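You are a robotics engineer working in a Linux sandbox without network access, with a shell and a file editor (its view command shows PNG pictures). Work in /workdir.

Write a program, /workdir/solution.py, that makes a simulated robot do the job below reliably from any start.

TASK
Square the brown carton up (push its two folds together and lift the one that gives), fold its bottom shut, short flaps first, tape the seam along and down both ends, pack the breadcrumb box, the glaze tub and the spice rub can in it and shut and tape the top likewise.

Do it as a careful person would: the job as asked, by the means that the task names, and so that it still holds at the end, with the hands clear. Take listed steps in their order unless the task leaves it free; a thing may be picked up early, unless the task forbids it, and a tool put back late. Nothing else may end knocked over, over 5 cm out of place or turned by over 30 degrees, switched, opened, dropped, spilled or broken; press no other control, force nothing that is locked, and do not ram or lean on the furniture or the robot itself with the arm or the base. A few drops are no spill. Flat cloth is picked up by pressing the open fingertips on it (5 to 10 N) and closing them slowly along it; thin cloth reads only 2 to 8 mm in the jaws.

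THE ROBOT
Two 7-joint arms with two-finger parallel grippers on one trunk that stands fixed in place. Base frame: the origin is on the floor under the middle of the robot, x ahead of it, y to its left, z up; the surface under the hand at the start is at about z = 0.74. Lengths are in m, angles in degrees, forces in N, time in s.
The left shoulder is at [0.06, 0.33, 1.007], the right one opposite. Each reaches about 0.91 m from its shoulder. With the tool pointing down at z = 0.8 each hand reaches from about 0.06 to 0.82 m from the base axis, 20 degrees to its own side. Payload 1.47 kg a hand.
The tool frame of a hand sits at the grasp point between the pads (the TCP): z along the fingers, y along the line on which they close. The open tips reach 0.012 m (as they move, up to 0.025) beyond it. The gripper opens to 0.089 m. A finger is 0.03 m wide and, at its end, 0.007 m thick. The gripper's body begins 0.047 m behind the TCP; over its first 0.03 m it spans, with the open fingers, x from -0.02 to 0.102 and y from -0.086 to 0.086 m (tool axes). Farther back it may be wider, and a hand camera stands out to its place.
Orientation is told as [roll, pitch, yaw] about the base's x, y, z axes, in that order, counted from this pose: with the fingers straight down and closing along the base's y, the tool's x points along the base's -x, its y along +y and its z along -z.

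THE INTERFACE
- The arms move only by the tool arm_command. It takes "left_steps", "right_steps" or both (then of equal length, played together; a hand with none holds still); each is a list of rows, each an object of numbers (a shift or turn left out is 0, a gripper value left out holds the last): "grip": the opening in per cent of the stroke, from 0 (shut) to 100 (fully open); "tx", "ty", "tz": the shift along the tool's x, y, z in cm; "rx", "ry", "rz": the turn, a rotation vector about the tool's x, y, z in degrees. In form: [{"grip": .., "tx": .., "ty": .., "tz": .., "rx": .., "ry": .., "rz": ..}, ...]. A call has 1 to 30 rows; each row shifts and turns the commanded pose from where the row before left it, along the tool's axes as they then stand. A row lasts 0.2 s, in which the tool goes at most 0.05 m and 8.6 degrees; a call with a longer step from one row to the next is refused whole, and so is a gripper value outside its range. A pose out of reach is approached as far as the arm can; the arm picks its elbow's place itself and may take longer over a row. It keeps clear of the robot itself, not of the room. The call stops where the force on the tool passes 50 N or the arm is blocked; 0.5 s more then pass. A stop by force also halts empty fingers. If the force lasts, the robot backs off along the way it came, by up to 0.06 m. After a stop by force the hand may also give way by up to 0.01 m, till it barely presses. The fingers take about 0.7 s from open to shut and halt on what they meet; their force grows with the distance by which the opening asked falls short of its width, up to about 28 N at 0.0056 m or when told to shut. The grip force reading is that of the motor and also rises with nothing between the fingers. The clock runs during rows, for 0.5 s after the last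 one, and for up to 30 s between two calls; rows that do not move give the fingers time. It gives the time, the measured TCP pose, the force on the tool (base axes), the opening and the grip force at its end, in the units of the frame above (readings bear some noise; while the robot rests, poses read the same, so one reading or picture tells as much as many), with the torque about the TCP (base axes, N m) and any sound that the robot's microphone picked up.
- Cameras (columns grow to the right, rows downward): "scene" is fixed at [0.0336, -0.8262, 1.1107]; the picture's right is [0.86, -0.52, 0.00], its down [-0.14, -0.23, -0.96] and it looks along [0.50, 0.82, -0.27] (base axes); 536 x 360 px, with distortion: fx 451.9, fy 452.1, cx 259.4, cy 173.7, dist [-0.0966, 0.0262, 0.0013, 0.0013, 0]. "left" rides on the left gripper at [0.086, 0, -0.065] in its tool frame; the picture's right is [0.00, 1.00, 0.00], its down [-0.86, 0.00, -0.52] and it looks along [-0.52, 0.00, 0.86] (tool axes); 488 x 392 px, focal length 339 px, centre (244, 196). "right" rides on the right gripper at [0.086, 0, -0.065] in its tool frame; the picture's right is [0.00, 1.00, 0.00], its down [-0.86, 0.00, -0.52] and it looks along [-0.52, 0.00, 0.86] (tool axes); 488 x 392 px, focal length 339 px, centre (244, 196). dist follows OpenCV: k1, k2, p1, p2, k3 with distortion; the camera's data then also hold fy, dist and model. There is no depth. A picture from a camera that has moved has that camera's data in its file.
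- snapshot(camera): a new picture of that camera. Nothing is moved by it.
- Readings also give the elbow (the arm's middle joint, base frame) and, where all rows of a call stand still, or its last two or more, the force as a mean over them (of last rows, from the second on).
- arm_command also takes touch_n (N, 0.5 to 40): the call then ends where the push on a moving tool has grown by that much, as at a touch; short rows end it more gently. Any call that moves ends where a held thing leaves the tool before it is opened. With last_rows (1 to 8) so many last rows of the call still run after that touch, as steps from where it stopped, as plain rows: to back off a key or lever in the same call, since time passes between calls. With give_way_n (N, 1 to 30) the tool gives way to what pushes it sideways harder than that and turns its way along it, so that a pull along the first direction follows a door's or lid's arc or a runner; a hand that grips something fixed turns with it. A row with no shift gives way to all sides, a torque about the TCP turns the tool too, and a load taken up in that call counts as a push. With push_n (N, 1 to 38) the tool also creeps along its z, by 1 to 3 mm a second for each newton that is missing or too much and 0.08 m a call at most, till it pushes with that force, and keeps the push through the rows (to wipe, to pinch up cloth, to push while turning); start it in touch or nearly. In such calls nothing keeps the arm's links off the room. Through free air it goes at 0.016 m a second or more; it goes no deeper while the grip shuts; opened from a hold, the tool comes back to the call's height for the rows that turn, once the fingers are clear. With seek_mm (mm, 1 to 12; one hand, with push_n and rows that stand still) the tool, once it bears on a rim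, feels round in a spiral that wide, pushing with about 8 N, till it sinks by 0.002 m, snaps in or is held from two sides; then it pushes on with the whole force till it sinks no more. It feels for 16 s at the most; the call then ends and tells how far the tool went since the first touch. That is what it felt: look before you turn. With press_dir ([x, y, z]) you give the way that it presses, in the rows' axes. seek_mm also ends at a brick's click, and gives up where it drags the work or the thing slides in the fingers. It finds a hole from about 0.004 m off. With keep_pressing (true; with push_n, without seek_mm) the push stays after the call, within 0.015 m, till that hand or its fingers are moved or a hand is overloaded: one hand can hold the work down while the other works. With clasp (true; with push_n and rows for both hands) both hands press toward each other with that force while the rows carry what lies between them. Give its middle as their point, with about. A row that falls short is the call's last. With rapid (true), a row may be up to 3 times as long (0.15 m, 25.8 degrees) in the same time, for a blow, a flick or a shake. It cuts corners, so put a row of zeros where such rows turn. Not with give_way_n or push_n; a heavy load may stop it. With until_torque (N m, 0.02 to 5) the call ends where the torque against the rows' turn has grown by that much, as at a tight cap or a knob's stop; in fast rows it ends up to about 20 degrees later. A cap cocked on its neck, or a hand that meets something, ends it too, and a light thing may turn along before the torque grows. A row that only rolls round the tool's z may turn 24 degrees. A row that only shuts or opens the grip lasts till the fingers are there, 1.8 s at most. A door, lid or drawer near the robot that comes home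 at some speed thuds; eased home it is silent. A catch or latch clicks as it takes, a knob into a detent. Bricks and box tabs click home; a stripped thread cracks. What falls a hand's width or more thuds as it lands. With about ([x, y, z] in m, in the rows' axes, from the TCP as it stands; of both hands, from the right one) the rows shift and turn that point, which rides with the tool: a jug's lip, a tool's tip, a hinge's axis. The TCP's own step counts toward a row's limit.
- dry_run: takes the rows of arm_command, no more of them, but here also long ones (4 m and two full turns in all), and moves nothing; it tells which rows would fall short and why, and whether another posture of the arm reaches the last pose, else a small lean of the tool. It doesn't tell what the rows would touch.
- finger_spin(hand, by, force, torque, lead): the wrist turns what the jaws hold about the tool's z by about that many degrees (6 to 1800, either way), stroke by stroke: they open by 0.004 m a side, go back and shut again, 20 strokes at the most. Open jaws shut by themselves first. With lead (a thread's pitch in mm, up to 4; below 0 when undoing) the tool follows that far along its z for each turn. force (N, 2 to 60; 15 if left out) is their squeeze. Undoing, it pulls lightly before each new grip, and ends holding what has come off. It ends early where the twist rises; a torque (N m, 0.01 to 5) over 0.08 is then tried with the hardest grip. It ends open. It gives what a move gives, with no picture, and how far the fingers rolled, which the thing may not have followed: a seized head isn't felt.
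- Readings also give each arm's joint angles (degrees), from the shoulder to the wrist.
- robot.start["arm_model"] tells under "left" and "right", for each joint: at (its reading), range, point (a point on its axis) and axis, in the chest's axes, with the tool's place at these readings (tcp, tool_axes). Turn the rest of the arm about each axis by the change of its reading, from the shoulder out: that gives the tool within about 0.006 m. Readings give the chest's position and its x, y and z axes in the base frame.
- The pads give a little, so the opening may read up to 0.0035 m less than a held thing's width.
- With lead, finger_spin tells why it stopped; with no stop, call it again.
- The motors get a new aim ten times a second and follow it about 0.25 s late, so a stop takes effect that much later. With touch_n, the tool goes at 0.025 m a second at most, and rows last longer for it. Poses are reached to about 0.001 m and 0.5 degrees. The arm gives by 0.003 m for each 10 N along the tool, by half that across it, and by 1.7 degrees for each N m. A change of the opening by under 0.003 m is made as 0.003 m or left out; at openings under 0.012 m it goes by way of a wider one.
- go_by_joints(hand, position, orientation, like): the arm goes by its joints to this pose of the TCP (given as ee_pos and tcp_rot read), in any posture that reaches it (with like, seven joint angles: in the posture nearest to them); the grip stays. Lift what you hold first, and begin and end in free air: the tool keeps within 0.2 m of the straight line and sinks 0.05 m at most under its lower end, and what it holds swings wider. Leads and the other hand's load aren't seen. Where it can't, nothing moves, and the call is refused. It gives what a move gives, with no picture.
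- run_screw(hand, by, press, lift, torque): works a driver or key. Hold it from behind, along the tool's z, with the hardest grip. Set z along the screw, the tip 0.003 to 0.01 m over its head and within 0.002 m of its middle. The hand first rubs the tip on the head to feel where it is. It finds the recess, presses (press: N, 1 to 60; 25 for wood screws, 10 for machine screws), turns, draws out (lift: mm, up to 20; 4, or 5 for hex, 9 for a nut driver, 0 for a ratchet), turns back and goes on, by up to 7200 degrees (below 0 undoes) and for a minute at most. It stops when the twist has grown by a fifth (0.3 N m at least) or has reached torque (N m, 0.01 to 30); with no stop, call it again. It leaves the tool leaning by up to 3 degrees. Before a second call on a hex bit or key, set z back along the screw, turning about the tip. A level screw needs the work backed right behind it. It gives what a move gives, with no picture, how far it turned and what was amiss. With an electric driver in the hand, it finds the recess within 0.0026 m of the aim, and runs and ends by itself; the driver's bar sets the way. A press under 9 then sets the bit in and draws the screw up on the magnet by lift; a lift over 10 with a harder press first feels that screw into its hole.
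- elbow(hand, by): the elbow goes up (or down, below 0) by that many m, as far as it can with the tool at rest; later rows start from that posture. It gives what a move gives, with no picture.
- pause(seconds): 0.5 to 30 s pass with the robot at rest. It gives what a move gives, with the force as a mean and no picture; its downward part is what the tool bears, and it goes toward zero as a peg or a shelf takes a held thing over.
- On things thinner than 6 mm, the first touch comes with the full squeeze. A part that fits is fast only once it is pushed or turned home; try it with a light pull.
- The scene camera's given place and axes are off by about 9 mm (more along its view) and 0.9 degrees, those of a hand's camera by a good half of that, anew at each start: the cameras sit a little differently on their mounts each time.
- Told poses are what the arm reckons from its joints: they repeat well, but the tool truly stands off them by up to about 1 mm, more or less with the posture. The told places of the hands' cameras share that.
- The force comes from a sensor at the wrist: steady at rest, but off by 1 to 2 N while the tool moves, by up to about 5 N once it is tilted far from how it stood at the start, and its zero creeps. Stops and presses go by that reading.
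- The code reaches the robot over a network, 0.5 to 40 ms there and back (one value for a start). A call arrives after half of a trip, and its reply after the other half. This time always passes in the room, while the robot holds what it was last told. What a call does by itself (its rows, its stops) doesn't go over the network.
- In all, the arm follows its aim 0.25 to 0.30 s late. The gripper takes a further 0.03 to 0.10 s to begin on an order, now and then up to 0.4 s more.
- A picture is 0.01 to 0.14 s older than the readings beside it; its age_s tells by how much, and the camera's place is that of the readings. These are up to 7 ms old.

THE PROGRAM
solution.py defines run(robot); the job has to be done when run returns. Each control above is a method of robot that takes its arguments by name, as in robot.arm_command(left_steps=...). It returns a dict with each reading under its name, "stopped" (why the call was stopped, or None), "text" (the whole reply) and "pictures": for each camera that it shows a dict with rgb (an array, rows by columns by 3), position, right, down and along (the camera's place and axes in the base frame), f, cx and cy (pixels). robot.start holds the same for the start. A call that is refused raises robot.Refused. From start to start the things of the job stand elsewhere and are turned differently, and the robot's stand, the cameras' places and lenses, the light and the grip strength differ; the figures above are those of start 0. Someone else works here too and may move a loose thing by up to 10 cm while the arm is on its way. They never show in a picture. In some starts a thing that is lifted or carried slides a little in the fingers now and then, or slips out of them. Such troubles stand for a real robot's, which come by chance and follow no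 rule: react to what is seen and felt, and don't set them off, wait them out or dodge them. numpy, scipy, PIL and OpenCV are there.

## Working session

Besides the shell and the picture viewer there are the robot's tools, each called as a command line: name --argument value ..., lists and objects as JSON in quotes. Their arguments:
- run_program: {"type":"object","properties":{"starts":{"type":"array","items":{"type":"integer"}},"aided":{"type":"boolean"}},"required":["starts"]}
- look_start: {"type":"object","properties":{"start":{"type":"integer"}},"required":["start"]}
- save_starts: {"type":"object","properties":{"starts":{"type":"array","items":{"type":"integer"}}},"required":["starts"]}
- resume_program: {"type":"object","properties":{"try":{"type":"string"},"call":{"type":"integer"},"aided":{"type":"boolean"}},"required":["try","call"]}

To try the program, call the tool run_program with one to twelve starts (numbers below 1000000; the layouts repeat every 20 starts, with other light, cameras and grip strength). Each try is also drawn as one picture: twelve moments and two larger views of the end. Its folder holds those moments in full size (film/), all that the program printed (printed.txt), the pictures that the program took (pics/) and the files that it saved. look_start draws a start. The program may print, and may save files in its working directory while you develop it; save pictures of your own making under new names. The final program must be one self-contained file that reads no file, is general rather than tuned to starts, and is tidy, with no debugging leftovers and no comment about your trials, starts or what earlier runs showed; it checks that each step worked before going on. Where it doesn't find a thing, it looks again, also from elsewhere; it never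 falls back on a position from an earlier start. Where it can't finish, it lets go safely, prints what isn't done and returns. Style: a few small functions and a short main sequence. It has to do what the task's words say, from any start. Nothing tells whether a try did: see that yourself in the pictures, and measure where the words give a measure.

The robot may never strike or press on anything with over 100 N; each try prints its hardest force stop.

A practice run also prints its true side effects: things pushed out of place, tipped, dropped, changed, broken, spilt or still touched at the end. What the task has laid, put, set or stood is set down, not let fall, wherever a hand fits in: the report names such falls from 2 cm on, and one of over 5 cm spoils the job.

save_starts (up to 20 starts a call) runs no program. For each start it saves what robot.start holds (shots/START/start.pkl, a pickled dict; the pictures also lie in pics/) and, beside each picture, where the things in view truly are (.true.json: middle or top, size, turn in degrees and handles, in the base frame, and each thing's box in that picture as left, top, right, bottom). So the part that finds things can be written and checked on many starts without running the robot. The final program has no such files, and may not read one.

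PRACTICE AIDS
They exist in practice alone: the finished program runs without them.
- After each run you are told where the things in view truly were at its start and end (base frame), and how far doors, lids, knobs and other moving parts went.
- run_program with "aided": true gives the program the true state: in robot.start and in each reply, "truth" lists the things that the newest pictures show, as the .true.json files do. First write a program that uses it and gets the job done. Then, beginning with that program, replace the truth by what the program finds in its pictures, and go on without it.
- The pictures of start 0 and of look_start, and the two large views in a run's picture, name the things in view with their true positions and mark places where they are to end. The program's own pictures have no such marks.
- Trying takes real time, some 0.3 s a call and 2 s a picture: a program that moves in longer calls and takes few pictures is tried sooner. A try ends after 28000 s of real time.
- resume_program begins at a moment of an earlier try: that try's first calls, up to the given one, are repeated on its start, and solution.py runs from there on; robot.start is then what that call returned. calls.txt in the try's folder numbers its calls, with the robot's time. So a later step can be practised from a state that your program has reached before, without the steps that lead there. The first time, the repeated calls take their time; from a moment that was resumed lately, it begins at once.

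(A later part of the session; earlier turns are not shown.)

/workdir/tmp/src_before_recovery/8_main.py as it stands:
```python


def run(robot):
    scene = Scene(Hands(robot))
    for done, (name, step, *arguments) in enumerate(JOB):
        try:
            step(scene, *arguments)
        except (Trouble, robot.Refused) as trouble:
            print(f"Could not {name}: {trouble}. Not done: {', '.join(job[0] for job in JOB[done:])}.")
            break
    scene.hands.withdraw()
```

```bash
cd /workdir; cat src/7_steps.py src/8_main.py
```

```text
# ---------------------------------------------------------------- steps

LYING = carton_shape(OPEN, OPEN, TABLE + HALF_WIDE, turn(X, 90))
ON_END = carton_shape(OPEN, SHUT, TABLE + HALF_LONG, np.column_stack([Z, -X, -Y]))


class End(NamedTuple):
    """One end of the carton while it is uppermost."""
    name: str
    lower: tuple        # the flaps at the other end
    height: float       # of the walls' middle
    peak: float         # how far its short flaps can be bent
    leftmost: float     # y of the place where it is taped, on a narrow table

    def shape(self, short=0, long=0):
        return carton_shape((short, long), self.lower, self.height)

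    @property
    def top(self):
        return self.height + LONG_HINGE + CARD / 2

    @property
    def clear(self):
        """A height at which the fingers pass over its upright flaps."""
        return self.top + 0.125


BOTTOM = End("bottom", OPEN, ON_FLAPS, 137, -0.07)
TOP = End("top", SHUT, ON_BOTTOM, 128, -0.02)
SET, ROOF, SPREAD = 75, 50, -22     # where flaps spring back to: folded short, folded long and spread long ones


def make_room(scene):
    """Slides the flat carton on the table if something stands too near one of its folds."""
    def plan(place):
        moves = sorted(itertools.product(np.arange(-0.08, 0.05, 0.02), (-0.02, 0, 0.02), range(-16, 17, 8)),
                       key=lambda move: np.linalg.norm(np.multiply(move, (1, 1, 0.003))))
        wanted = [(u, v, -0.005) for u in np.linspace(-0.18, 0.18, 7) for v in np.linspace(-0.126, 0.126, 7)]
        goal = scene.roomiest([Place(*np.add(place, move)) for move in moves],
                              wanted + [(u, v, 0.034) for u in (-0.181, 0.181) for v in (-0.015, 0.015)])
        return {hand: [Pose(spot.point(-0.1 * SIDE[hand], z=TABLE + TIP + 0.02), frame(-Z, spot.across))
                       for spot in (place, goal)] for hand in HANDS}

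    hands, (start, goal) = scene.hands, plan(scene.places[CARTON])["left"]
    if np.linalg.norm(goal.p - start.p) < 0.001:
        return
    paths = plan(scene.approach(CARTON, plan, TABLE + 0.12, grip=0))
    for hand in HANDS:
        hands.press(hand, -Z, 5, 0.022)
    hands.move({hand: [path[1].at_height(hands.aim[hand].p[2])] for hand, path in paths.items()}, step=0.008)
    scene.find(FLAT)


def pinch(hands, poses_at, gaps, way, newtons):
    """Narrows the gap between the hands and the carton until they press on it from both sides."""
    free = hands.force("right") - hands.force("left")
    for gap in gaps:
        hands.move(poses_at(gap), step=0.005)
        force = (hands.force("right") - hands.force("left") - free) @ way / 2
        if force > newtons:
            break
    if force < 2:
        raise Trouble("the carton was not felt between the hands")
    return gap


def square(scene):
    """Pinches the flat carton between its folds, opens it and bends it till it stays square."""
    hands, end = scene.hands, scene.squaring_spot()

    def beside(place, gap=0.007):
        return by_hand([pinch_poses(place, 0, 0, gap)])

    def plan(place):
        return {hand: beside(place)[hand] + path + [path[-1].at_height(TABLE + 0.21)]
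                for hand, path in squaring_paths(place, end, 0.007).items()}

    make_room(scene)
    start = scene.approach(CARTON, plan, TABLE + 0.12, grip=0)
    pinch(hands, lambda gap: beside(start, gap), np.arange(0.002, -0.0045, -0.001), start.along, 6)
    paths = squaring_paths(start, end, 0)
    with scene.making(LYING):
        hands.move(part(paths, 0, -20), step=0.02)
        hands.wait(10)
        hands.move(part(paths, -20), step=0.02)
        hands.move({"left": [hands.aim["left"].moved(-end.along * 0.02)],
                    "right": [hands.aim["right"].moved(end.along * 0.03 + Z * 0.015)]}, step=0.006)
        scene.places[CARTON] = end


def tumble(scene, wanted, facing, goal, half_width, heights, pitches):
    """Clasps the carton between both hands, which face it turned by an angle, and tips its near end up."""
    hands = scene.hands

    def paths(place, gap):
        start = place._replace(heading=place.heading + facing)
        motions, z = tipping(start, goal, heights, 0.02), max(heights[0], TABLE + 0.1)
        return {hand: carried(motions, clasp_grasp(start, hand, half_width + gap, z, pitch))
                for hand, pitch in zip(HANDS, pitches)}

    def plan(place):
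        wide, tight = paths(place, 0.027), paths(place, 0)
        return {hand: [path[0], *tight[hand], path[-1], path[-1].at_height(heights[1] + 0.13)]
                for hand, path in wide.items()}

    place = scene.approach(CARTON, plan, heights[0] + 0.13, grip=55)
    hands.move(part(paths(place, 0.009), 0, 1), step=0.006)
    gap = pinch(hands, lambda gap: part(paths(place, gap), 0, 1), (0.006, *np.arange(0.003, -0.007, -0.0015)),
                toward(X, Y, place.heading + facing), 2)
    with scene.making(wanted):
        hands.move(part(paths(place, gap), 1), step=0.03, clasp=True, push_n=5)
        hands.move(part(paths(place, 0.027), -1), step=0.008)
        scene.places[CARTON] = goal


def stand_up(scene):
    tumble(scene, BOTTOM.shape(), 0, scene.folding_spot(), HALF_LONG, (TABLE + HALF_WIDE, ON_FLAPS), (40, 40))


def lay_over(scene):
    spot = scene.taping_spot(BOTTOM.leftmost)
    farthest = min(scene.leaflet.foot(0.17), scene.leaflet.foot(-0.4)) - 0.125      # the wrists swing out behind it
    goal = Place(min(spot.x + 0.04, farthest), np.clip(spot.y - 0.025, -0.15, -0.11), -90)
    tumble(scene, ON_END, 90, goal, HALF_WIDE, (ON_FLAPS, TABLE + HALF_LONG), (24, 42))


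def carry(scene, plan, height, wanted, goal):
    """Takes the carton by a flap at the first pose of a planned path and sets it down at the last."""
    def from_behind(place):
        return {"right": [backed(plan(place)[0], 0.06)] + plan(place)}

    hands = scene.hands
    path = plan(scene.approach(CARTON, from_behind, height, grip=40))
    hands.move({"right": path[:1]}, step=0.015)
    hands.take("right", 0.0005, 0.008)
    with scene.making(wanted):
        hands.move({"right": path[:-1]}, step=0.025)
        hands.move({"right": path[-1:]}, step=0.006)
        hands.release("right", 0.033)
        hands.move({"right": [backed(hands.aim["right"], 0.05)]}, step=0.025)
        scene.places[CARTON] = goal


def open_upward(scene):
    """Stands the carton on its bottom by one long flap."""
    goal = scene.folding_spot()

    def plan(place):
        motions = tipping(place, goal._replace(heading=goal.heading - 90), (TABLE + HALF_LONG, ON_BOTTOM), 0.02)
        spot = place.point(CARD / 2 - HALF_WIDE, -0.112, TABLE + HALF_LONG + 0.025)
        return carried(motions, Pose(spot, frame(toward(-Z, place.across, 43), Z)))

    carry(scene, plan, TABLE + 0.26, TOP.shape(), goal)


def swivel(scene, end, goal):
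    """Turns and shifts the standing carton to a place by its far long flap, unless it is there."""
    def plan(place):
        spots = [Place(*(place + np.subtract(goal, place) * k)) for k in np.linspace(0, 1, 12)]
        poses = [Pose(spot.point(0, HALF_WIDE - CARD / 2, end.top + 0.06), frame(-Z, -spot.along)) for spot in spots]
        return poses[:1] + [pose.moved(Z * 0.008) for pose in poses] + poses[-1:]

    for _ in range(ATTEMPTS):
        scene.places[CARTON] = scene.places[CARTON].facing(-130)
        if scene.places[CARTON].distance(goal) < 0.035:
            return
        carry(scene, plan, end.clear, scene.shapes[CARTON], goal)
    raise Trouble("the carton does not come to its place")


def bend(hands, paths, seconds):
    """Bends flaps along paths, holds them while their creases set and lets them spring back."""
    hands.move(part(paths, 0, 1))
    free = {hand: hands.force(hand) for hand in HANDS}
    hands.move(paths, step=0.02)
    felt = min(np.linalg.norm(hands.force(hand) - free[hand]) for hand in HANDS)
    hands.wait(seconds)
    hands.move({hand: path[::-1][:len(path) * 2 // 3 + 1] for hand, path in paths.items()}, step=0.02)
    if felt < 1.5:
        raise Trouble("a flap was not felt")


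def spread_long_flaps(scene):
    """Bends the top's long flaps outward to let a hand in, while a finger backs the opposite wall."""
    def paths(place, hand):
        return {**backing_paths(place, TOP.height), hand: long_flap_paths(place, TOP.height, 20, -50, 25, -1)[hand]}

    def plan(place):
        return {hand: paths(place, "left")[hand] + paths(place, "right")[hand] for hand in HANDS}

    swivel(scene, TOP, scene.folding_spot())
    place = scene.approach(CARTON, plan, TOP.clear, grip=0)
    for hand in HANDS:
        bend(scene.hands, paths(place, hand), 2)
    scene.find(TOP.shape(0, SPREAD))


def raise_long_flaps(scene):
    def plan(place):
        return long_flap_paths(place, TOP.height, SPREAD - 20, 7, 20)

    bend(scene.hands, plan(scene.approach(CARTON, plan, TOP.clear, grip=0)), 2)
    scene.shapes[CARTON] = TOP.shape()


def fold_short_flaps(scene, end):
    """Folds both at once, so that the carton stays put."""
    def plan(place):
        return flap_paths(place.along, place.point(z=end.height + SHORT_HINGE), HALF_LONG, -20, end.peak, 22)

    swivel(scene, end, scene.folding_spot())
    paths = plan(scene.approach(CARTON, plan, end.clear, grip=0))
    with scene.making(end.shape(SET)):
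        bend(scene.hands, paths, 3)


def turn_seam(scene, end):
    swivel(scene, end, scene.taping_spot(end.leftmost))


def fold_long_flaps(scene, end):
    """Folds the left long flap while the right hand keeps the short ones down, then the right one."""
    hands = scene.hands

    def plan(place):
        hold = Pose(place.point(0, 0.03, end.height + SHORT_HINGE), frame(-Z, place.across))
        left, right = (edge_flap_path(place, end.height, hand, range(0, 89, 4)) for hand in HANDS)
        return {"left": [left[0].moved(Z * 0.02)] + left,
                "right": [hold.moved(Z * 0.04), hold, hold.at_height(end.clear), right[0].at_height(end.clear)] + right}

    left, right = plan(scene.approach(CARTON, plan, end.clear, grip={"left": 0, "right": 100})).values()
    with scene.making(end.shape(SET, ROOF)):
        free = hands.force("left")
        hands.move({"left": left[1:2], "right": right[1:2]}, step=0.008)
        hands.move({"left": left[1:18]}, step=0.015)
        hands.move({"right": right[2:3]})
        hands.move({"right": [right[3], right[4].moved(Z * 0.01)]}, grip=0)
        hands.move({"left": left[18:]}, step=0.015)
        hands.press("left", -Z, 10, 0.02, free)
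        hands.move({"right": right[4:]}, step=0.015)
        hands.wait(3)


# ---------------------------------------------------------------- packing

GRIPPER_BODY = np.vstack([block((-0.022, 0.022), (-0.078, 0.078), [-0.055]), block([0.11], (-0.04, 0.04), [-0.07]),
                          block([-0.04], (-0.03, 0.03), [-0.14])])


def hand_fits(scene, grasp):
    """Tells whether the open hand keeps clear of the other things at a grasp."""
    carton = scene.places[CARTON]
    fingers = grasp.p + block((-FINGER, FINGER), (-0.045, 0.045), [0]) @ grasp.R.T
    body = grasp.p + GRIPPER_BODY @ grasp.R.T
    along, across = np.abs((body - carton.point()) @ np.column_stack([carton.along, carton.across])).T
    return (np.all((along > HALF_LONG + 0.008) | (across > HALF_WIDE + 0.04))
            and all(scene.leaflet.gap(point) > 0.015 for point in body)
            and all(scene.room(vec(*point[:2], 0)) > 0.003 for point in fingers))


def packing_choice(scene, good, along, cameras):
    """The hand and the headings of its camera, at the good and in the carton, that strain the arm least."""
    carton, seen = scene.places[CARTON], scene.places[good.name]
    least, best = np.inf, None
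    for hand, ahead in (("left", -45), ("right", 45)):
        headings = ahead + np.array([0, -45, 45, -90, 90, -135, 135])
        if good is BOX:
            headings = {round(seen.facing(heading).heading) for heading in headings}
        for heading, camera in itertools.product(headings, cameras):
            goal = Place(*carton.point(along)[:2], ahead + (carton.heading + camera - ahead + 180) % 360 - 180)
            path = packing_path(good, seen, heading, goal)
            if least > 1.5 and hand_fits(scene, path[0]):
                effort = scene.hands.effort(hand, path) + 3 * (hand == "right")
                if effort < least:
                    least, best = effort, (hand, heading, goal)
    return best


def pull_carton_from(scene, good):
    """Draws the carton by its right short flap away from a good that has come to lie too near it."""
    carton = scene.places[CARTON]
    way = np.sign((carton.point() - scene.places[good.name].point()) @ carton.along)
    goal = Place(*carton.point(0.06 * way)[:2], -90)

    def plan(place):
        return [Pose(spot.point(HALF_LONG - CARD / 2, 0, TOP.top + 0.055), frame(-Z, spot.across))
                for spot in (place, goal, goal)]

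    carry(scene, plan, TOP.clear, scene.shapes[CARTON], goal)


def put_in(scene, good, hand, heading, goal):
    """Takes a good and lowers it into the carton by feel, or takes it back if it does not go in."""
    def plan(place):
        return {hand: packing_path(good, place, place.facing(heading).heading if good is BOX else heading, goal)}

    hands = scene.hands
    _, *high, low, _ = plan(scene.approach(good.name, plan, TABLE + 0.13, grip=85))[hand]
    hands.take(hand, 0.044, 0.058)
    hands.move({hand: high}, step=0.035)
    hands.move({hand: [low]}, step=0.008, touch_n=3.5)
    if hands.aim[hand].p[2] > low.p[2] + 0.052:
        hands.move({hand: high[::-1]}, step=0.035)
        raise Trouble("the way into the carton is barred")
    hands.release(hand, 0.005)
    hands.shift(hand, Z * 0.02, step=0.007)
    hands.move({hand: high[-1:]}, step=0.03, grip=45)


def seen_inside(scene, good):
    """Tells whether a look from above shows a good's colour in the carton."""
    carton = scene.places[CARTON]
    floor = [[carton.point(u, v, TABLE + 0.04) for u in np.arange(-0.1, 0.1, 0.004)]
             for v in np.arange(-0.07, 0.07, 0.004)]
    views = scene.views_from({"left": [((carton.x, carton.y + 0.05, 1.22), carton[:2], -80)]})
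    return any(np.sum(view.sample(colour_map(view, good.colour), floor) > 0.5) > 25 for view in views)


def pack(scene, good, along, cameras):
    """Sets a good into the carton at a spot along it, with the hand's camera at one of some angles to that way."""
    choice = packing_choice(scene, good, along, cameras)
    if choice is None:
        pull_carton_from(scene, good)
        raise Trouble(f"there was no room to take the {good.name}")
    with scene.making(scene.shapes[CARTON]):
        put_in(scene, good, *choice)
    if not seen_inside(scene, good):
        scene.find(good)
        raise Trouble(f"the {good.name} is not in the carton")
    del scene.places[good.name]


# ---------------------------------------------------------------- fetching a fallen tape gun

SHUT_HAND = np.vstack([block((-0.022, 0.022), (-0.053, 0.053), [-0.05]), block([0.11], (-0.04, 0.04), [-0.07]),
                       disc(0, 0, -0.14, 0.05), disc(0, 0, -0.24, 0.05)])


def crowding(scene, path):
    """How near the hand comes to the carton or the leaflet on the first leg of a path; 0 where it has room."""
    carton, top = scene.places[CARTON], np.vstack(scene.shapes[CARTON].solids)[:, 2].max()
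    body = np.vstack([pose.p + SHUT_HAND @ pose.R.T for pose in [path[0], *path[0].line_to(path[1], 6)]])
    local = np.abs((body - carton.point()) @ np.column_stack([carton.along, carton.across, Z]))
    return max(0, 0.015 - min(*(local - (HALF_LONG, HALF_WIDE, top)).max(axis=1), *map(scene.leaflet.gap, body)))


def easiest(scene, paths, choices):
    """The choice whose path for the right hand strains the arm least and leaves it most room."""
    gun, least, best = scene.places[GUN.name], np.inf, None
    for cost, choice in sorted((600 * crowding(scene, paths(gun, *choice)), choice) for choice in choices):
        if cost + 1 < least:
            least, best = min((least, best or ()), (cost + scene.hands.effort("right", paths(gun, *choice)), choice))
    if not best:
        raise Trouble("the tape gun lies out of reach")
    return lambda gun: {"right": paths(gun, *best)}


def drag_gun(scene, shifts):
    """Sets the shut fingertips on the tape roll and slides the gun, which also tips one that stands on edge."""
    def paths(gun, heading, lean):
        top = gun.point(0.036, 0, TABLE + 0.06) if hub is None else gun.point(z=hub[:, 2].mean() + 0.057)
        R = frame(toward(-Z, toward(X, Y, heading), lean), toward(X, Y, heading))
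        return [tool_at(top + Z * 0.02 + shift, R, vec(0, 0, TIP)) for shift in (0, *shifts)]

    hands, hub = scene.hands, scene.shapes[GUN.name].foot
    plan = easiest(scene, paths, itertools.product(range(0, 360, 45), (0, 30)))
    path = plan(scene.approach(GUN.name, plan, BOTTOM.clear, grip=0))["right"]
    hands.press("right", -Z, 12, 0.04)
    hands.move({"right": [pose.at_height(hands.aim["right"].p[2]) for pose in path[1:]]}, step=0.012)
    scene.places[GUN.name] = Place(*np.add(scene.places[GUN.name], shifts[-1]))


def move_gun(scene, plan, goal):
    hands = scene.hands
    path = plan(scene.approach(GUN.name, plan, BOTTOM.clear, grip=55))
    hands.take("right", 0.017, 0.032)
    hands.move(part(path, 1, -1), step=0.02)
    hands.move(part(path, -1), touch_n=10)
    hands.release("right", 0.023)
    scene.places[GUN.name] = goal


def shift_gun(scene, free, goal):
    """Takes a flat gun to a goal, turning it at a free spot on the way."""
    def paths(gun, camera, unwind):
        headings = sweep(gun.heading, gun.heading + (goal.heading - gun.heading) % 360 - unwind, 60)
        stops = [gun, *(free._replace(heading=heading) for heading in headings), goal]
        return shifting_path(scene.shapes[GUN.name], stops, camera)

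    move_gun(scene, easiest(scene, paths, itertools.product((1, -1), (0, 360))), goal)


def put_gun_back(scene):
    """Finds the tape gun if it was lost, draws it to a free spot, turns its hub up and takes it to its place."""
    home = scene.gun_home
    if home is None:
        return
    scene.find(scene.shapes[CARTON])
    free = Place(min(scene.leaflet.foot(-0.2) - 0.21, 0.5), -0.43, home.heading)
    reverse = free._replace(x=free.x - 0.03, heading=180)
    for _ in range(ATTEMPTS + 1):
        stance, gun = scene.find(*GUN_STANCES), scene.places[GUN.name]
        way = free.point() - gun.point()
        if stance is GUN and gun.distance(home) < 0.03:
            scene.gun_home = None
            return
        if way[1] < -0.09 or abs(way[0]) > 0.16:
            drag_gun(scene, [vec(scene.leaflet.line[0], 1, 0) * min(way[1], 0), way])
        elif stance.foot is not None:
            drag_gun(scene, [gun.across * -0.1 * np.sign(stance.foot[0, 1])])
        elif stance is GUN_OVER and gun.distance(reverse) < 0.05:
            move_gun(scene, lambda gun: {"right": overturning_path(gun)}, free)
        else:
            shift_gun(scene, free, home if stance is GUN else reverse)
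    raise Trouble("the tape gun does not lie as it did")


# ---------------------------------------------------------------- taping

RIPS = {"up": 2, "half": 2, "on": 5, "down": 2}     # at least so often the tape is heard on each stretch


def hold_seam(scene, end):
    """Presses the long flaps shut with the left hand and tells where that leaves the seam."""
    def plan(place):
        return {"left": [seam_pose(place, end.top + 0.07)] + seam_path(place, end.top)}

    hands = scene.hands
    place = scene.approach(CARTON, plan, end.top + 0.1, grip=80)
    free = hands.force("left")
    hands.move({"left": [seam_pose(place, end.top + 0.008)]}, step=0.01)
    hands.press("left", -Z, 16, 0.02, free)
    hands.holding_down.add("left")
    seam, contrast = seam_line(scene.view("left"), place, end.top)
    if contrast > 0.1:      # else tape hides it, and then the flaps were flat and did not shift the carton
        scene.places[CARTON] = seam
    return scene.places[CARTON]


def steady_carton(hands, place, end):
    """Moves the left hand from the seam to the edge of the top, where the tape gun passes it."""
    steady = steadying_pose(place, end.top)
    hands.move({"left": seam_path(place, end.top)[1:]}, step=0.03)
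    hands.swing("left", [steady.moved(vec(0, 0.15, 0.08)), steady])
    hands.move({"left": [steady.moved(Z * 0.04), steady.moved(Z * 0.005)]}, step=0.025, grip=60)
    hands.press("left", -Z, 14, 0.025)


def lay_gun_down(scene, way):
    hands, home = scene.hands, gun_lift(scene.gun_home)[::-1]
    hands.move({"right": [*way, home[0], home[1].moved(Z * 0.03)]}, step=0.035)
    hands.move({"right": [*home[1:], home[-1].moved(-Z * 0.01)]}, touch_n=12)
    hands.release("right", 0.023)
    scene.places[GUN.name], scene.gun_home = scene.gun_home, None


def bring_gun(scene, place, end):
    """Brings the gun behind the carton; gives its way from there, corrected for how it sits in the fingers."""
    def plan(gun):
        return {"right": gun_lift(gun) + sum(legs.values(), []) + gun_lift(gun)[::-1]}

    hands, legs = scene.hands, taping_legs(place, end.top)
    gun = scene.approach(GUN.name, plan, TABLE + 0.15, grip=50)
    hands.take("right", 0.017, 0.027)
    scene.gun_home = gun
    view, tool = scene.view("right"), hands.pose("right")
    hands.move({"right": gun_lift(gun) + legs["come"][:-1]}, step=0.035)
    sag = gun_sag(view, scene.view("right"), tool)
    if abs(sag) > 10:
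        lay_gun_down(scene, legs["come"][:1])
        raise Trouble("the tape gun slid in the fingers")
    return taping_legs(place, end.top, sag)


def run_gun(scene, place, end, legs):
    """Rolls the gun up the far wall, along the seam and down the near wall, listening for the tape."""
    hands = scene.hands
    hands.move({"right": legs["come"][1:]}, step=0.02)
    free = hands.force("right")
    try:
        for name, push, way_out in (("up", place.along, legs["come"][1::-1]), ("half", -Z, legs["come"][1::-1]),
                                    ("on", -Z, legs["leave"][1:]), ("down", -place.along, legs["leave"])):
            if name == "on":
                steady_carton(hands, place, end)
            hands.heard.clear()
            hands.press("right", push, 6.5, 0.04, free, give=0.001 if push[2] == 0 else 0.0004)
            depth = (hands.aim["right"].p - legs[name][0].p) @ push
            hands.move({"right": [pose.moved(push * depth) for pose in legs[name][1:]]}, step=0.005)
            if hands.heard["rip"] < RIPS[name]:
                raise Trouble("the tape did not come off the roll")
        scene.taped.add(end.name)
    finally:
        if "right" in hands.carrying:
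            hands.move({"right": way_out[:1]}, step=0.012)
            lay_gun_down(scene, way_out[1:])


def tape(scene, end):
    """Holds the long flaps shut with the left hand while the right one tapes them."""
    hands = scene.hands
    if end.name not in scene.taped:
        put_gun_back(scene)
        place = hold_seam(scene, end)
        run_gun(scene, place, end, bring_gun(scene, place, end))
        hands.shift("left", Z * 0.05 - place.across * 0.03)
        hands.holding_down.clear()
    scene.find(end.shape(*SHUT))


# ---------------------------------------------------------------- the job

JOB = [("look over the table", Scene.survey),
       ("square the carton", square),
       ("stand it bottom up", stand_up),
       ("fold the bottom's short flaps", fold_short_flaps, BOTTOM),
       ("turn the bottom's seam to the tape gun", turn_seam, BOTTOM),
       ("fold the bottom's long flaps", fold_long_flaps, BOTTOM),
       ("tape the bottom", tape, BOTTOM),
       ("put the tape gun back", put_gun_back),
       ("lay the carton over", lay_over),
       ("stand it top up", open_upward),
       ("spread the top's long flaps", spread_long_flaps),
       ("pack the breadcrumb box", pack, BOX, 0, (90, -90)),
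       ("pack the glaze tub", pack, TUB, 0.066, (180,)),
       ("pack the spice rub can", pack, CAN, -0.066, (0,)),
       ("raise the top's long flaps", raise_long_flaps),
       ("fold the top's short flaps", fold_short_flaps, TOP),
       ("turn the top's seam to the tape gun", turn_seam, TOP),
       ("fold the top's long flaps", fold_long_flaps, TOP),
       ("tape the top", tape, TOP),
       ("put the tape gun back", put_gun_back)]


def attempt(scene, name, step, *arguments):
    """Does a step, and again after letting go if it goes wrong; tells whether it worked."""
    for count in range(ATTEMPTS):
        try:
            if count:
                scene.hands.let_go()
            step(scene, *arguments)
            return True
        except (Trouble, scene.hands.robot.Refused) as trouble:
            print(f"Trying to {name}: {trouble}.")
    return False


def run(robot):
    scene = Scene(Hands(robot))
    for done, entry in enumerate(JOB):
        if not attempt(scene, *entry):
            print("Not done:", "; ".join(name for name, *_ in JOB[done:]))
            break
    attempt(scene, "take the hands away", lambda scene: scene.hands.let_go())
```

```bash
cd /workdir; cat src/3_camera.py src/4_vision.py; cat dev/x4.py; cat dev/tail.py
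```

```text
# ---------------------------------------------------------------- cameras

CAMERA_PLACE = vec(0.086, 0, -0.065)
CAMERA_AXES = np.column_stack([Y, unit(vec(-0.8566, 0, -0.516)), unit(vec(-0.516, 0, 0.8566))])


def eye_pose(eye, target, heading):
    """The tool pose whose camera looks from eye at target, the picture's top toward a heading."""
    along, up = unit(target - eye), toward(X, Y, heading)
    down = -unit(up - along * (up @ along))
    return tool_at(eye, np.column_stack([np.cross(down, along), down, along]) @ CAMERA_AXES.T, CAMERA_PLACE)


class View:
    """A hand camera's picture, with the camera's place corrected for its mount."""

    def __init__(self, hand, picture, mount):
        self.hand, self.picture = hand, picture
        self.rgb = np.asarray(picture["rgb"])
        self.f, self.centre = picture["f"], vec(picture["cx"], picture["cy"])
        self.masks = {}
        self.remount(mount)

    def remount(self, mount):
        told = np.array([self.picture[key] for key in ("right", "down", "along")])
        self.position = self.picture["position"] + mount[:3] @ told
        self.axes = Rotation.from_rotvec(mount[3:]).as_matrix().T @ told

    def project(self, points):
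        local = (points - self.position) @ self.axes.T
        return self.f * local[..., :2] / np.maximum(local[..., 2:], 0.02) + self.centre - 0.5

    def covers(self, point):
        return np.all(np.abs(self.project(point) - self.centre) < self.centre)

    def sample(self, layer, grid):
        """The values of a layer of this picture at a grid of points in the room."""
        pixels = self.project(np.array(grid)).astype(np.float32)
        return cv2.remap(layer, pixels, None, cv2.INTER_LINEAR, borderMode=cv2.BORDER_REPLICATE)

    def rays(self, pixels):
        flat = (np.asarray(pixels) + 0.5 - self.centre) / self.f
        return np.column_stack([flat, np.ones(len(flat))]) @ self.axes

    def on_level(self, pixels, z):
        rays = self.rays(pixels)
        return self.position + rays * ((z - self.position[2]) / np.minimum(rays[:, 2], -0.05))[:, None]


def match_features(views):
    """Pixels that show the same spot, for every pair of views."""
    sift, matcher = cv2.SIFT_create(contrastThreshold=0.02), cv2.BFMatcher()
    found = []
    for view in views:
        grey = cv2.cvtColor(view.rgb, cv2.COLOR_RGB2GRAY)
        points, marks = sift.detectAndCompute(cv2.normalize(grey, None, 0, 255, cv2.NORM_MINMAX), None)
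        if len(points) > 10:
            found.append((view, np.array([point.pt for point in points]) - 0.25, marks))
    pairs = []
    for (a, spots_a, marks_a), (b, spots_b, marks_b) in itertools.combinations(found, 2):
        good = [m for m, n in matcher.knnMatch(marks_a, marks_b, k=2) if m.distance < 0.75 * n.distance]
        if len(good) > 8 and np.linalg.norm(a.position - b.position) > 0.04:
            pairs.append((a, b, spots_a[[m.queryIdx for m in good]], spots_b[[m.trainIdx for m in good]]))
    return pairs


def triangulate(a, b, pixels_a, pixels_b):
    """Where the rays of two views meet, and by how many pixels they miss each other."""
    u, v, base = a.rays(pixels_a), b.rays(pixels_b), b.position - a.position
    normal = np.cross(u, v)
    size = np.maximum(np.linalg.norm(normal, axis=1), 1e-6)
    s = np.sum(np.cross(base, v) * normal, axis=1) / size ** 2
    t = np.sum(np.cross(base, u) * normal, axis=1) / size ** 2
    miss = a.f * (normal @ base) / size / np.hypot(s, t)
    return (a.position + u * s[:, None] + b.position + v * t[:, None]) / 2, miss


def calibrate(views):
    """Finds how each camera sits on its mount; also gives the spots that the views agree on."""
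    spread = np.tile([0.005, 0.005, 0.012, 0.01, 0.01, 0.01], 2)

    def misses(values, pairs):
        for view in views:
            view.remount((values * spread).reshape(2, 6)[HANDS.index(view.hand)])
        return np.concatenate([triangulate(*pair)[1] / 0.3 for pair in pairs] + [values])

    def sound(pair, limit):
        points, miss = triangulate(*pair)
        keep = (np.abs(miss) < limit) & (points[:, 2] > TABLE - 0.06) & (points[:, 2] < TABLE + 0.3)
        return (*pair[:2], pair[2][keep], pair[3][keep])

    values, pairs = np.zeros(12), match_features(views)
    for limit in (25, 4, 1.2):
        kept = [sound(pair, limit) for pair in pairs]
        values = least_squares(misses, values, args=(kept,), loss="soft_l1").x
        misses(values, kept)
    for hand in HANDS:
        if sum(len(pair[2]) for pair in kept if hand in (pair[0].hand, pair[1].hand)) < 40:
            raise Trouble(f"the {hand} camera saw too little to be calibrated")
    return dict(zip(HANDS, (values * spread).reshape(2, 6))), np.vstack([triangulate(*pair)[0] for pair in kept])


# ---------------------------------------------------------------- shapes and finding them

HALF_LONG, HALF_WIDE = 0.109, 0.0788        # outer faces of the squared carton
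LONG_HINGE, SHORT_HINGE = 0.051, 0.047      # the flaps' creases, from the middle of the walls
FLAP, CARD = 0.076, 0.0035
CARTON = "carton"
OPEN, SHUT = (0, 0), (90, 90)               # angles of the short and the long flaps of one end


class Shape(NamedTuple):
    """How a thing looks."""
    name: str
    colour: str
    period: int         # the turn after which it looks the same
    solids: list        # convex parts that show the colour
    foot: object = None  # of a body that ends in them and may show it

    def mark(self, place):
        """The middle of its first part."""
        return place.point(*self.solids[0].mean(axis=0))


class Place(NamedTuple):
    x: float
    y: float
    heading: float

    @property
    def along(self):
        return toward(X, Y, self.heading)

    @property
    def across(self):
        return toward(X, Y, self.heading + 90)

    def point(self, along=0.0, across=0.0, z=0.0):
        return vec(self.x, self.y, z) + along * self.along + across * self.across

    def facing(self, heading):
        """The same place, told from the end that points nearer to a heading."""
        return self._replace(heading=heading + (self.heading - heading + 90) % 180 - 90)

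    def distance(self, other):
        """How far a point 0.1 m from the middle moves between two places, at most."""
        return np.hypot(self.x - other.x, self.y - other.y) + 0.1 * np.linalg.norm(self.along - other.along)


def block(xs, ys, zs):
    return np.array(list(itertools.product(xs, ys, zs)), float)


def disc(x, y, z, radius):
    return np.array([vec(x, y, z) + radius * toward(X, Y, angle) for angle in range(0, 360, 15)])


def carton_shape(upper, lower, height, stance=np.eye(3)):
    """The squared carton: its flaps' angles at both ends, the height of its middle and how it is tipped."""
    solids = []
    walls = ((X, HALF_LONG, 0.075, SHORT_HINGE), (Y, HALF_WIDE, 0.107, LONG_HINGE))
    for (kind, (axis, half, width, hinge)), side in itertools.product(enumerate(walls), (1, -1)):
        out = side * axis
        along, middle = np.cross(Z, out), out * (half - CARD / 2)
        card = (-CARD / 2, CARD / 2)
        solids.append(middle + block((-width, width), card, (-hinge, hinge)) @ [along, out, Z])
        for end, angle in ((Z, upper[kind]), (-Z, lower[kind])):
            axes = [along, toward(out, end, angle), toward(end, -out, angle)]
            solids.append(middle + end * hinge + block((0.003 - width, width - 0.003), card, (0, FLAP)) @ axes)
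    period = 180 if upper == lower or stance[2, 2] > 0.5 else 360
    return Shape(CARTON, "brown", period, [solid @ stance.T + Z * height for solid in solids])


def gun_on_edge(side, rise, height):
    """The tape gun on edge: its roll at a height over its place, its plate to the left (side 1) or right."""
    R = turn(Y, -rise) @ turn(X, 90 * side)
    hub, handle = ((solid - vec(0.0363, 0.009, TABLE + 0.03)) @ R.T + Z * (TABLE + height) for solid in GUN.solids)
    return GUN._replace(solids=[handle], foot=hub)


FLAT = Shape(CARTON, "brown", 180, [block((-0.181, 0.181), (-0.05, 0.05), (TABLE, TABLE + 0.008)),
                                    block((-0.178, 0.178), (-0.126, 0.126), (TABLE, TABLE + 0.009))])
GUN = Shape("tape gun", "red", 360, [disc(0.0363, 0.009, TABLE + 0.059, 0.035),
                                     block((-0.151, -0.027), (-0.028, -0.006), (TABLE + 0.015, TABLE + 0.043))])
GUN_OVER = GUN._replace(solids=[disc(0.038, -0.007, TABLE + 0.052, 0.038)[14:23],      # with its plate up
                                block((-0.151, -0.037), (0.007, 0.029), (TABLE + 0.007, TABLE + 0.035))])
GUN_STANCES = (GUN, GUN_OVER, gun_on_edge(-1, 22, 0.057), gun_on_edge(1, 7, 0.059), gun_on_edge(1, -8, 0.089))
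BOX = Shape("breadcrumb box", "yellow", 180, [block((-0.0475, 0.0475), (-0.026, 0.026), (TABLE, TABLE + 0.04))])
TUB = Shape("glaze tub", "red", 15, [disc(0, 0, TABLE + 0.043, 0.027)], disc(0, 0, TABLE, 0.021))
CAN = Shape("spice rub can", "green", 15, [disc(0, 0, TABLE + 0.036, 0.026)], disc(0, 0, TABLE, 0.026))
GOODS = (BOX, TUB, CAN)


def tints(view):
    """Red over green and green over blue as logarithms, zero for grey, and the brightness."""
    picture = cv2.GaussianBlur(view.rgb.astype(np.float32), (0, 0), 0.8) + 4
    red, green, blue = np.log(picture).transpose(2, 0, 1)
    a, b, light = red - green, green - blue, picture.mean(axis=2)
    grey = (light > 70) & (light < 245) & (np.abs(a - 0.02) < 0.12) & (np.abs(b - 0.06) < 0.14)
    if grey.mean() < 0.02:
        return a, b, light
    return a - np.median(a[grey]), b - np.median(b[grey]), light


def blobs(mask, least):
    outlines = cv2.findContours(mask.astype(np.uint8), cv2.RETR_EXTERNAL, cv2.CHAIN_APPROX_SIMPLE)[0]
    return [outline for outline in outlines if cv2.contourArea(outline) > least]


def colour_map(view, colour):
    """1 where a view shows the colour, -1 where it does not and 0 where that is unclear or the fingers are."""
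    if colour not in view.masks:
        a, b, light = tints(view)
        if colour == "brown":
            warm = a + b > np.interp(light, (40, 110, 180), (0.4, 0.28, 0.2))
            mask = warm & (a > 0.04) & (a - b < 0.25) & (b - a < 0.33) & (light > 22)
        else:
            tinted = {"red": (a > 0.3) & (a - b > 0.28), "green": (a < -0.11) & (b > -0.03),
                      "yellow": b - np.maximum(a, 0) > np.interp(light, (150, 220), (0.2, 0.07))}[colour] & (light > 35)
            mask = np.zeros(light.shape, np.uint8)
            for outline in blobs(cv2.morphologyEx(tinted.astype(np.uint8), cv2.MORPH_CLOSE, np.ones((5, 5))), 40):
                solid = cv2.contourArea(outline) > 0.5 * cv2.contourArea(cv2.convexHull(outline))
                cv2.fillPoly(mask, [cv2.convexHull(outline) if solid or colour != "red" else outline], 1)
        _, parts = cv2.connectedComponents(((light < 80) & (mask == 0)).astype(np.uint8))
        fingers = np.isin(parts, parts[-1][parts[-1] > 0])
        fingers[:len(parts) // 2] = False
        unclear = (light > 225) | (colour == "brown") & ((a < -0.11) | (a + b > 0.2))   # glare, goods, tape, floor
        hidden = cv2.dilate(fingers.astype(np.uint8), np.ones((5, 5))) | unclear & (mask == 0)
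        view.masks[colour] = cv2.GaussianBlur(np.float32(np.where(hidden, 0, 2.0 * mask - 1)), (0, 0), 1.5)
    return view.masks[colour]


def silhouette(view, shape, place):
    """2 where the shape's colour must show in a view and 1 where it may."""
    canvas = np.zeros(view.rgb.shape[:2], np.uint8)
    axes = np.array([place.along, place.across, Z])
    body = [] if shape.foot is None else [(np.vstack([shape.foot, *shape.solids]), 1)]
    for solid, value in body + [(solid, 2) for solid in shape.solids]:
        corners = view.project(solid @ axes + place.point())
        cv2.fillConvexPoly(canvas, cv2.convexHull(np.int32(corners * 16)), value, shift=4)
    return canvas


def overlap(views, shape, place):
    """Pixels of the right colour less those of a wrong one; a view that misses the thing counts little."""
    total = 0
    for view in views:
        colours, mask = colour_map(view, shape.colour), silhouette(view, shape, place)
        score = float(colours[mask == 2].sum() + np.maximum(colours[mask == 1], 0).sum() / 2)
        total += max(score, score / 8)
    return total


def likeness(views, shape, place):
    """Near 1 where the shape's silhouette is filled with its colour and the rim round it is not."""
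    inside, rim = [], []
    for view in views:
        colours, mask = colour_map(view, shape.colour), silhouette(view, shape, place)
        near, far = (cv2.dilate(mask, np.ones((size, size))) > 0 for size in (5, 15))
        inside.append(colours[mask == 2])
        rim.append(-colours[far > near])
    means = [part.sum() / (np.abs(part).sum() + 100) for part in map(np.concatenate, (inside, rim))]
    return sum(means) / 2


def refine(views, shape, guess):
    scale = vec(0.01, 0.01, 4 * (shape.period > 15))
    result = minimize(lambda d: 3 * d @ d - overlap(views, shape, Place(*(guess + d * scale))), np.zeros(3),
                      method="Nelder-Mead",
                      options=dict(initial_simplex=np.vstack([np.zeros(3), np.eye(3)]), xatol=0.03, fatol=np.inf))
    return Place(*(guess + result.x * scale))


def guesses(views, shape, heading):
    """Places that put the shape on a blob of its colour, turned the way that covers most."""
    whole = np.vstack(shape.solids)
    anchors = [solid.mean(axis=0) for solid in ([whole] if shape.name == CARTON else shape.solids)]
    size = np.prod(np.sort(np.ptp(whole, axis=0))[1:])
    level, spots = anchors[0][2], []
    for view in views:
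        least = 0.08 * size * (view.f / (view.position[2] - level + 0.1)) ** 2
        for outline in blobs(colour_map(view, shape.colour) > 0.5, least):
            moments = cv2.moments(outline)
            spot = view.on_level([vec(moments["m10"], moments["m01"]) / moments["m00"]], level)[0]
            if 0.1 < spot[0] < 0.95 and abs(spot[1]) < 0.65 and all(np.linalg.norm(spot - s) > 0.025 for s in spots):
                spots.append(spot)
    headings = heading + np.arange(-shape.period / 2, shape.period / 2, 15)
    return [max((Place(*(spot - turn(Z, h) @ anchor)[:2], h) for h in headings for anchor in anchors),
                key=lambda place: overlap(views, shape, place)) for spot in spots]


def best_fit(views, shapes, starts):
    """The shape and the place that explain the views best, as (likeness, shape, place)."""
    places = [(shape, refine(views, shape, refine(views, shape, start))) for shape in shapes for start in starts]
    return max([(likeness(views, *fit), *fit) for fit in places], key=lambda fit: fit[0], default=(0, None, None))


def seam_line(view, place, top):
    """The place nearby that lies best on the thin line between the shut flaps, and that line's contrast."""
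    light, alongs = np.log(tints(view)[2]), np.arange(-0.09, 0.1, 0.006)

    def contrast(spot):
        middles = spot.point(z=top) + np.outer(alongs, spot.along)
        left, line, right = view.sample(light, [middles + spot.across * off for off in (-0.003, 0, 0.003)])
        return np.minimum(np.abs(line - left), np.abs(line - right)).clip(0, 0.25).mean()

    spots = [Place(*place.point(0, shift)[:2], place.heading + twist)
             for shift in np.arange(-0.016, 0.016, 0.0005) for twist in np.arange(-7, 7, 0.4)]
    return max((contrast(spot), spot) for spot in spots)[::-1]

def experiment(scene):
    hands, place, home = scene.hands, scene.places[CARTON], scene.places[GUN.name]
    rng = np.random.default_rng(int(abs(place.x) * 1e6) % 9973)
    legs = taping_legs(place, BOTTOM.top)
    def truth(tag):
        hands.robot.snapshot(camera="scene"); g = TRUTH.get('red tape gun') or {}
        log('DROP', tag, g.get('centre'), g.get('yaw'), g.get('tilt'), 't=%.0f' % hands.reading['t'], 'home', np.array(home), carton_truth(TRUTH)[:45])
    for n in range(5):
        if hands.reading['t'] > 760: break
        try:
            gun = scene.approach(GUN.name, lambda gun: {"right": gun_lift(gun) + legs["come"]}, TABLE + 0.15, grip=50)
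            hands.take("right", 0.017, 0.027)
            scene.gun_home = home
            poses = hands.sample({"right": gun_lift(gun) + legs["come"][:-1]}, 0.035)["right"]
            k = int(rng.uniform(0.35, 1) * len(poses))
            hands.move({"right": poses[:k]}, step=0.04)
            del hands.carrying["right"]
            hands.shift("right", 0, grip=100); hands.wait(1)
        except Trouble as e:
            log('DROP trouble', e)
        truth(f'{n} fell {k}/{len(poses)}')
        hands.let_go()
        ok = attempt(scene, "fetch", put_gun_back)
        truth(f'{n} {"OK" if ok else "FAILED"}')
        if not ok: break


# ================================================================ dev tail
import base64, pickle, traceback, time
from PIL import Image
np.set_printoptions(precision=3, suppress=True, linewidth=250)
LOG = open('log.txt', 'w'); TRUTH = {}; ARMS = {}; LASTQ = {}; DEV = dict(n=N0, step=-1, fit=0)
def log(*a): print(*a, file=LOG, flush=True)
def where():
    fs = [f for f in traceback.extract_stack() if f.name not in ('where', 'call', 'run', '<lambda>', 'move', 'wrapped', 'best_fit', 'attempt', '__exit__', 'approach', 'making') and f.filename == __file__]
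    return '>'.join(f.name for f in fs if f.name != 'tape' or f is fs[0])
def carton_truth(T):
    o = ''
    walls = [T.get(n) for n in ('brown carton', 'brown carton back wall', 'brown carton left wall', 'brown carton right wall')]
    c = [None if w is None else np.array(w['centre']) for w in walls]
    mid = (c[0] + c[1]) / 2 if c[0] is not None and c[1] is not None else (c[2] + c[3]) / 2 if c[2] is not None and c[3] is not None else None
    if mid is not None: o += f' mid={mid}'
    if walls[0]: o += f" yaw={walls[0].get('yaw')} tilt={walls[0].get('tilt')}"
    o += ' ' + ' '.join(''.join(w[0] for w in n.split()[2:-1]) + ('W' if 'wall' in n else '') + '=%.0f' % t['now'] for n, t in sorted(T.items()) if 'now' in t and n.startswith('brown'))
    return o
def truth_of(name, T):
    if name == 'carton': return carton_truth(T)
    return ' '.join(f"{t['centre']} yaw={t.get('yaw')} tilt={t.get('tilt')}" for n, t in T.items() if name in n and 'centre' in t)
class Proxy:
    def __init__(s, robot): s.r = robot; s.Refused = robot.Refused; s.start = dict(robot.start)
    def __getattr__(s, name):
        def call(**k):
            rows = max(len(k.get(h + '_steps', [])) for h in HANDS)
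            if DEV['step'] in SNAP and rows > CHUNK and not any(w in where() for w in ('withdraw', 'ready', 'find')):
                for i in range(0, rows, CHUNK):
                    r = call(**{a: b[i:i + CHUNK] if a.endswith('_steps') else b for a, b in k.items()})
                    if r['stopped']: break
                return r
            try: r = getattr(s.r, name)(**k)
            except s.r.Refused as e:
                DEV['n'] += REFUSED_COUNTS; log('   REFUSED', name, where(), str(e)[:300]); raise
            DEV['n'] += 1
            if name == 'snapshot':
                TRUTH.clear(); TRUTH.update({t['name']: t for t in r.get('truth') or []})
                log(DEV['n'], 'snap', k['camera'], *([carton_truth(TRUTH)] if k['camera'] == 'scene' else [])); return r
            opts = {a: (len(b) if a.endswith('steps') else b) for a, b in k.items() if a not in ('position', 'orientation', 'like')}
            o = f"{DEV['n']} {r['t']:.1f} {where()} " + ' '.join(f"{a.replace('_steps', '')}={b}" for a, b in opts.items())
            for h in HANDS:
                o += f" |{h[0].upper()} {np.array(r[h + '_ee_pos'])} F{np.round(r[h + '_wrist_force'], 1)} w{r[h + '_grip_width'] * 1000:.1f}"
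                q = np.array(r[h + '_joint angles']); st = ARMS[h].strain(q)
                if len(k.get(h + '_steps', [])) > 1 and h in LASTQ and not r['stopped']:
                    e = LASTQ[h]; W = ARMS[h].forward(e)[0]
                    for row in k[h + '_steps']:
                        W = Pose(W.p + W.R @ vec(row['tx'], row['ty'], row['tz']) / 100, W.R @ Rotation.from_rotvec([row['rx'], row['ry'], row['rz']], degrees=True).as_matrix())
                        e = None if e is None else ARMS[h].solve(W, e, .04)
                    if e is None or np.abs(e - q).max() > 7: o += f" DEVIATES from{LASTQ[h].round().astype(int)} emu{None if e is None else e.round().astype(int)} real{q.round().astype(int)}"
                LASTQ[h] = q
                if st > 6 and DEV['step']: o += f' STRAIN{st:.0f}'
                if name == 'go_by_joints' and k['hand'] == h and np.abs(q - k['like']).max() > 8: o += f" OTHER{np.round(k['like']).astype(int)}"
                if name == 'go_by_joints' and k['hand'] == h or st > 6 and DEV['step'] or r['stopped'] and 'block' in r['stopped']: o += f" q{np.round(r[h + '_joint angles']).astype(int)}"
            if 'run_gun' in where() or 'steady' in where():
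                Pr = Pose(np.array(r['right_ee_pos']), Rotation.from_euler('xyz', r['right_tcp_rot'], degrees=True).as_matrix() @ TOOL_DOWN); pl = DEV['scene'].places['carton']; d = Pr.p + Pr.R @ ROLLER - pl.point()
                o += f" ROLLER {d @ pl.along * 1000:.0f} {(d[2] - (BOTTOM if DEV['step'] < 9 else TOP).top) * 1000:.0f} e{np.degrees(np.arctan2(-Pr.R[2, 0], -Pr.R[:, 0] @ pl.along)):.0f}"
            if where().endswith(('take>shift', 'take')): o += f" GRIP{max(r['left_grip_force'], r['right_grip_force'])}"
            notes = [l for l in r['text'].split('\n') if not l.startswith(('t:', 'left_', 'right_', 'chest', 'stops so', 'left joints allow', 'right joints allow', 'stopped'))]
            log(o.replace('  ', ' ').replace('[ ', '['), *([f"STOP {r['stopped']}"] if r['stopped'] else []), *[n[:200] for n in notes])
            if name == 'arm_command' and DEV['step'] in SNAP and not EYE and rows >= SNAP_ROWS and not any(w in where() for w in ('withdraw', 'ready', 'find')): s.snapshot(camera='scene')
            if EYE and rows >= EYE and DEV['step'] in SNAP and 'scene' in DEV:
                for h in list(DEV['scene'].hands.carrying):
                    s.snapshot(camera=h); g = TRUTH.get('red tape gun')
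                    if g: Pr = Pose(np.array(r['right_ee_pos']), Rotation.from_euler('xyz', r['right_tcp_rot'], degrees=True).as_matrix() @ TOOL_DOWN); log('   INHAND', (Pr.R.T @ (g['centre'] - Pr.p) * 1000).round(), g.get('yaw'), g.get('tilt'), 'T', np.round(Pr.R.T @ r['right_wrist_torque'], 2))
            return r
        return call
real_fit = best_fit
def best_fit(views, shapes, starts):
    t0 = time.process_time(); fit, shape, place = real_fit(views, shapes, starts)
    if shape is None: log('   FIT none', shapes[0].name); return fit, shape, place
    DEV['fit'] += 1
    log(f"   FIT#{DEV['fit']} {where()} {shape.name}[{[s is shape for s in shapes].index(True)}/{len(shapes)}] {fit:.2f} {np.array(place)} from {np.array(starts[0])} ({len(views)} views {time.process_time() - t0:.1f}s) TRUE {truth_of(shape.name, TRUTH)}")
    if len(views) < 7 or fit < .9:
        ims = []
        for v in views[-4:]:
            im = v.rgb.copy(); cv2.drawContours(im, cv2.findContours((silhouette(v, shape, place) == 2).astype(np.uint8), cv2.RETR_LIST, cv2.CHAIN_APPROX_NONE)[0], -1, (0, 255, 255), 1); ims.append(im)
        Image.fromarray(np.hstack(ims)).save(f"fit{DEV['fit']:02d}.jpg", quality=88)
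        pickle.dump([(v.hand, {k: x for k, x in v.picture.items()}) for v in views] + [dict(TRUTH), tuple(starts[0])], open(f"fit{DEV['fit']:02d}.pkl", 'wb'))
    return fit, shape, place
real_seam = seam_line
def seam_line(view, place, top):
    r = real_seam(view, place, top); DEV['fit'] += 1; log(f"   SEAM#{DEV['fit']} {r[1]:.3f} {np.array(r[0])} from {np.array(place)} TRUE {carton_truth(TRUTH)}")
    pickle.dump([(view.hand, dict(view.picture)), dict(TRUTH), tuple(place)], open(f"fit{DEV['fit']:02d}.pkl", 'wb')); return r
real_sag = gun_sag
def gun_sag(before, after, tool):
    r = real_sag(before, after, tool); g = TRUTH.get('red tape gun') or {}; log('   SAG', r, 'TRUE tilt', g.get('tilt')); return r
real_sample = View.sample
def sample(view, layer, grid):
    r = real_sample(view, layer, grid)
    if len(grid) == 36 or len(grid) == 35:
        DEV['fit'] += 1; log(f"   INSIDE#{DEV['fit']}", np.sum(r > .5), *[np.sum(real_sample(view, colour_map(view, g.colour), grid) > .5) for g in GOODS]); Image.fromarray(view.rgb).save(f"inside{DEV['fit']:02d}.jpg", quality=90)
    if len(grid) == 6:
        DEV['fit'] += 1; log(f"   TAPE#{DEV['fit']}", np.round(np.linalg.norm(np.median(r[:, :3], axis=1) - np.median(r[:, 3:], axis=1), axis=1), 2)); im = view.rgb.copy()
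        for u, v in view.project(np.array(grid)).reshape(-1, 2): cv2.circle(im, (int(u + .5), int(v + .5)), 1, (0, 0, 255), -1)
        Image.fromarray(im).save(f"tape{DEV['fit']:02d}.png")
    return r
View.sample = sample
def freeze(v):
    return ('Leaflet', tuple(v)) if isinstance(v, Leaflet) else ('Place', tuple(v)) if isinstance(v, Place) else ('Shape', tuple(v)) if isinstance(v, Shape) else v if isinstance(v, Counter) else {k: freeze(x) for k, x in v.items()} if isinstance(v, dict) else v
def thaw(v):
    if isinstance(v, Counter): return v
    if isinstance(v, tuple) and v and isinstance(v[0], str) and v[0] == 'Leaflet': return Leaflet(v[1][0], v[1][1] if isinstance(v[1][1], tuple) else (v[1][1] - .45, v[1][1]))
    if isinstance(v, np.ndarray) and v.shape == (2,): return Leaflet(v, .2)
    if isinstance(v, tuple) and v and isinstance(v[0], str) and v[0] == 'Shape': return {s.name: s for s in (GUN, *GOODS)}.get(v[1][0]) or Shape(*v[1])
    return Place(*v[1]) if isinstance(v, tuple) and v and isinstance(v[0], str) and v[0] == 'Place' else {k: thaw(x) for k, x in v.items()} if isinstance(v, dict) else v
def tape_shows(scene, end, side):
    """Tells whether tape, which is yellower than card or gleams, covers one half of the seam and runs down that end."""
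    place = scene.places[FLAT.name]
    pose = eye_pose(place.point(side * 0.235, z=1.13), place.point(side * 0.09, z=0.86), 90 + side * 65)
    scene.hands.ready({"right": [pose]}, grip=100)
    view = scene.view("right")
    place = refine([view], end.shape(*SHUT), place)
    spots = [(along, end.top) for along in (0.01, 0.035, 0.06, 0.085)] + [(HALF_LONG, end.top - z) for z in (0.018, 0.032)]
    grid = [[place.point(side * along, across, z) for across in (-0.008, 0, 0.008, -0.055, -0.045, 0.045, 0.055)]
            for along, z in spots]
    _, yellow, light = tints(view)
    looks = view.sample(np.dstack([yellow, np.log(light) / 2]), grid)
    return np.all(np.linalg.norm(np.median(looks[:, :3], axis=1) - np.median(looks[:, 3:], axis=1), axis=1) > 0.1)


real_tape = tape
def tape(scene, end):
    real_tape(scene, end)
    if SHOWS:
        for side in (1, -1):
            try: tape_shows(scene, end, side)
            except Trouble as e: log('   TAPE view failed', e)
for n in (6, 18): JOB[n] = (JOB[n][0], tape, JOB[n][2]) if JOB[n][1] is real_tape else JOB[n]
class Until(BaseException): pass
def dev_step(n, step):
    def wrapped(scene, *args):
        if n < FIRST: return
        if n == FIRST and STATE and DEV['step'] < 0:
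            st = pickle.loads(base64.b64decode(STATE)); vars(scene).update(thaw(st['scene'])); scene.hands.clear = st['clear']; scene.hands.arms['left'].wall = st.get('wall', .5)
        DEV['scene'] = scene; DEV['step'] = n; ARMS['left'].wall = scene.hands.arms['left'].wall
        if n == 1: log('WALL', ARMS['left'].wall, 'LEAFLET', scene.leaflet)
        if DEV.get('saved') != n: DEV['saved'] = n; pickle.dump(dict(n=DEV['n'], scene=freeze({k: v for k, v in vars(scene).items() if k != 'hands'}), clear=scene.hands.clear, wall=scene.hands.arms['left'].wall,
                         model={k: scene.hands.robot.start[k] for k in ('arm_model', 'chest position')}), open(f'state{n:02d}.pkl', 'wb'))
        if n > LAST: raise Until
        log(f'==== {n} {JOB[n][0]} (after call {DEV["n"]})')
        try: return step(scene, *args)
        except Exception as e:
            log('!!!!', repr(e), '' if isinstance(e, Trouble) else traceback.format_exc()); HALT and print('!!', n, repr(e)[:150])
            if HALT: scene.hands.robot.snapshot(camera='scene'); raise Until
            raise
        finally:
            if n and END_SNAP: scene.hands.robot.snapshot(camera='scene')
    return wrapped
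for n, job in enumerate(JOB): JOB[n] = (job[0], dev_step(n, job[1]), *job[2:])
real_print = print
def print(*a, **k):
    real_print(*a, **k)
    if 'file' not in k: log('PRINT', *a)
real_run = run
def run(robot):
    robot = Proxy(robot)
    if STATE: robot.start.update(pickle.loads(base64.b64decode(STATE))['model'])
    ARMS.update({h: Arm(robot.start, h) for h in HANDS})
    try: real_run(robot)
    except Until: pass
```

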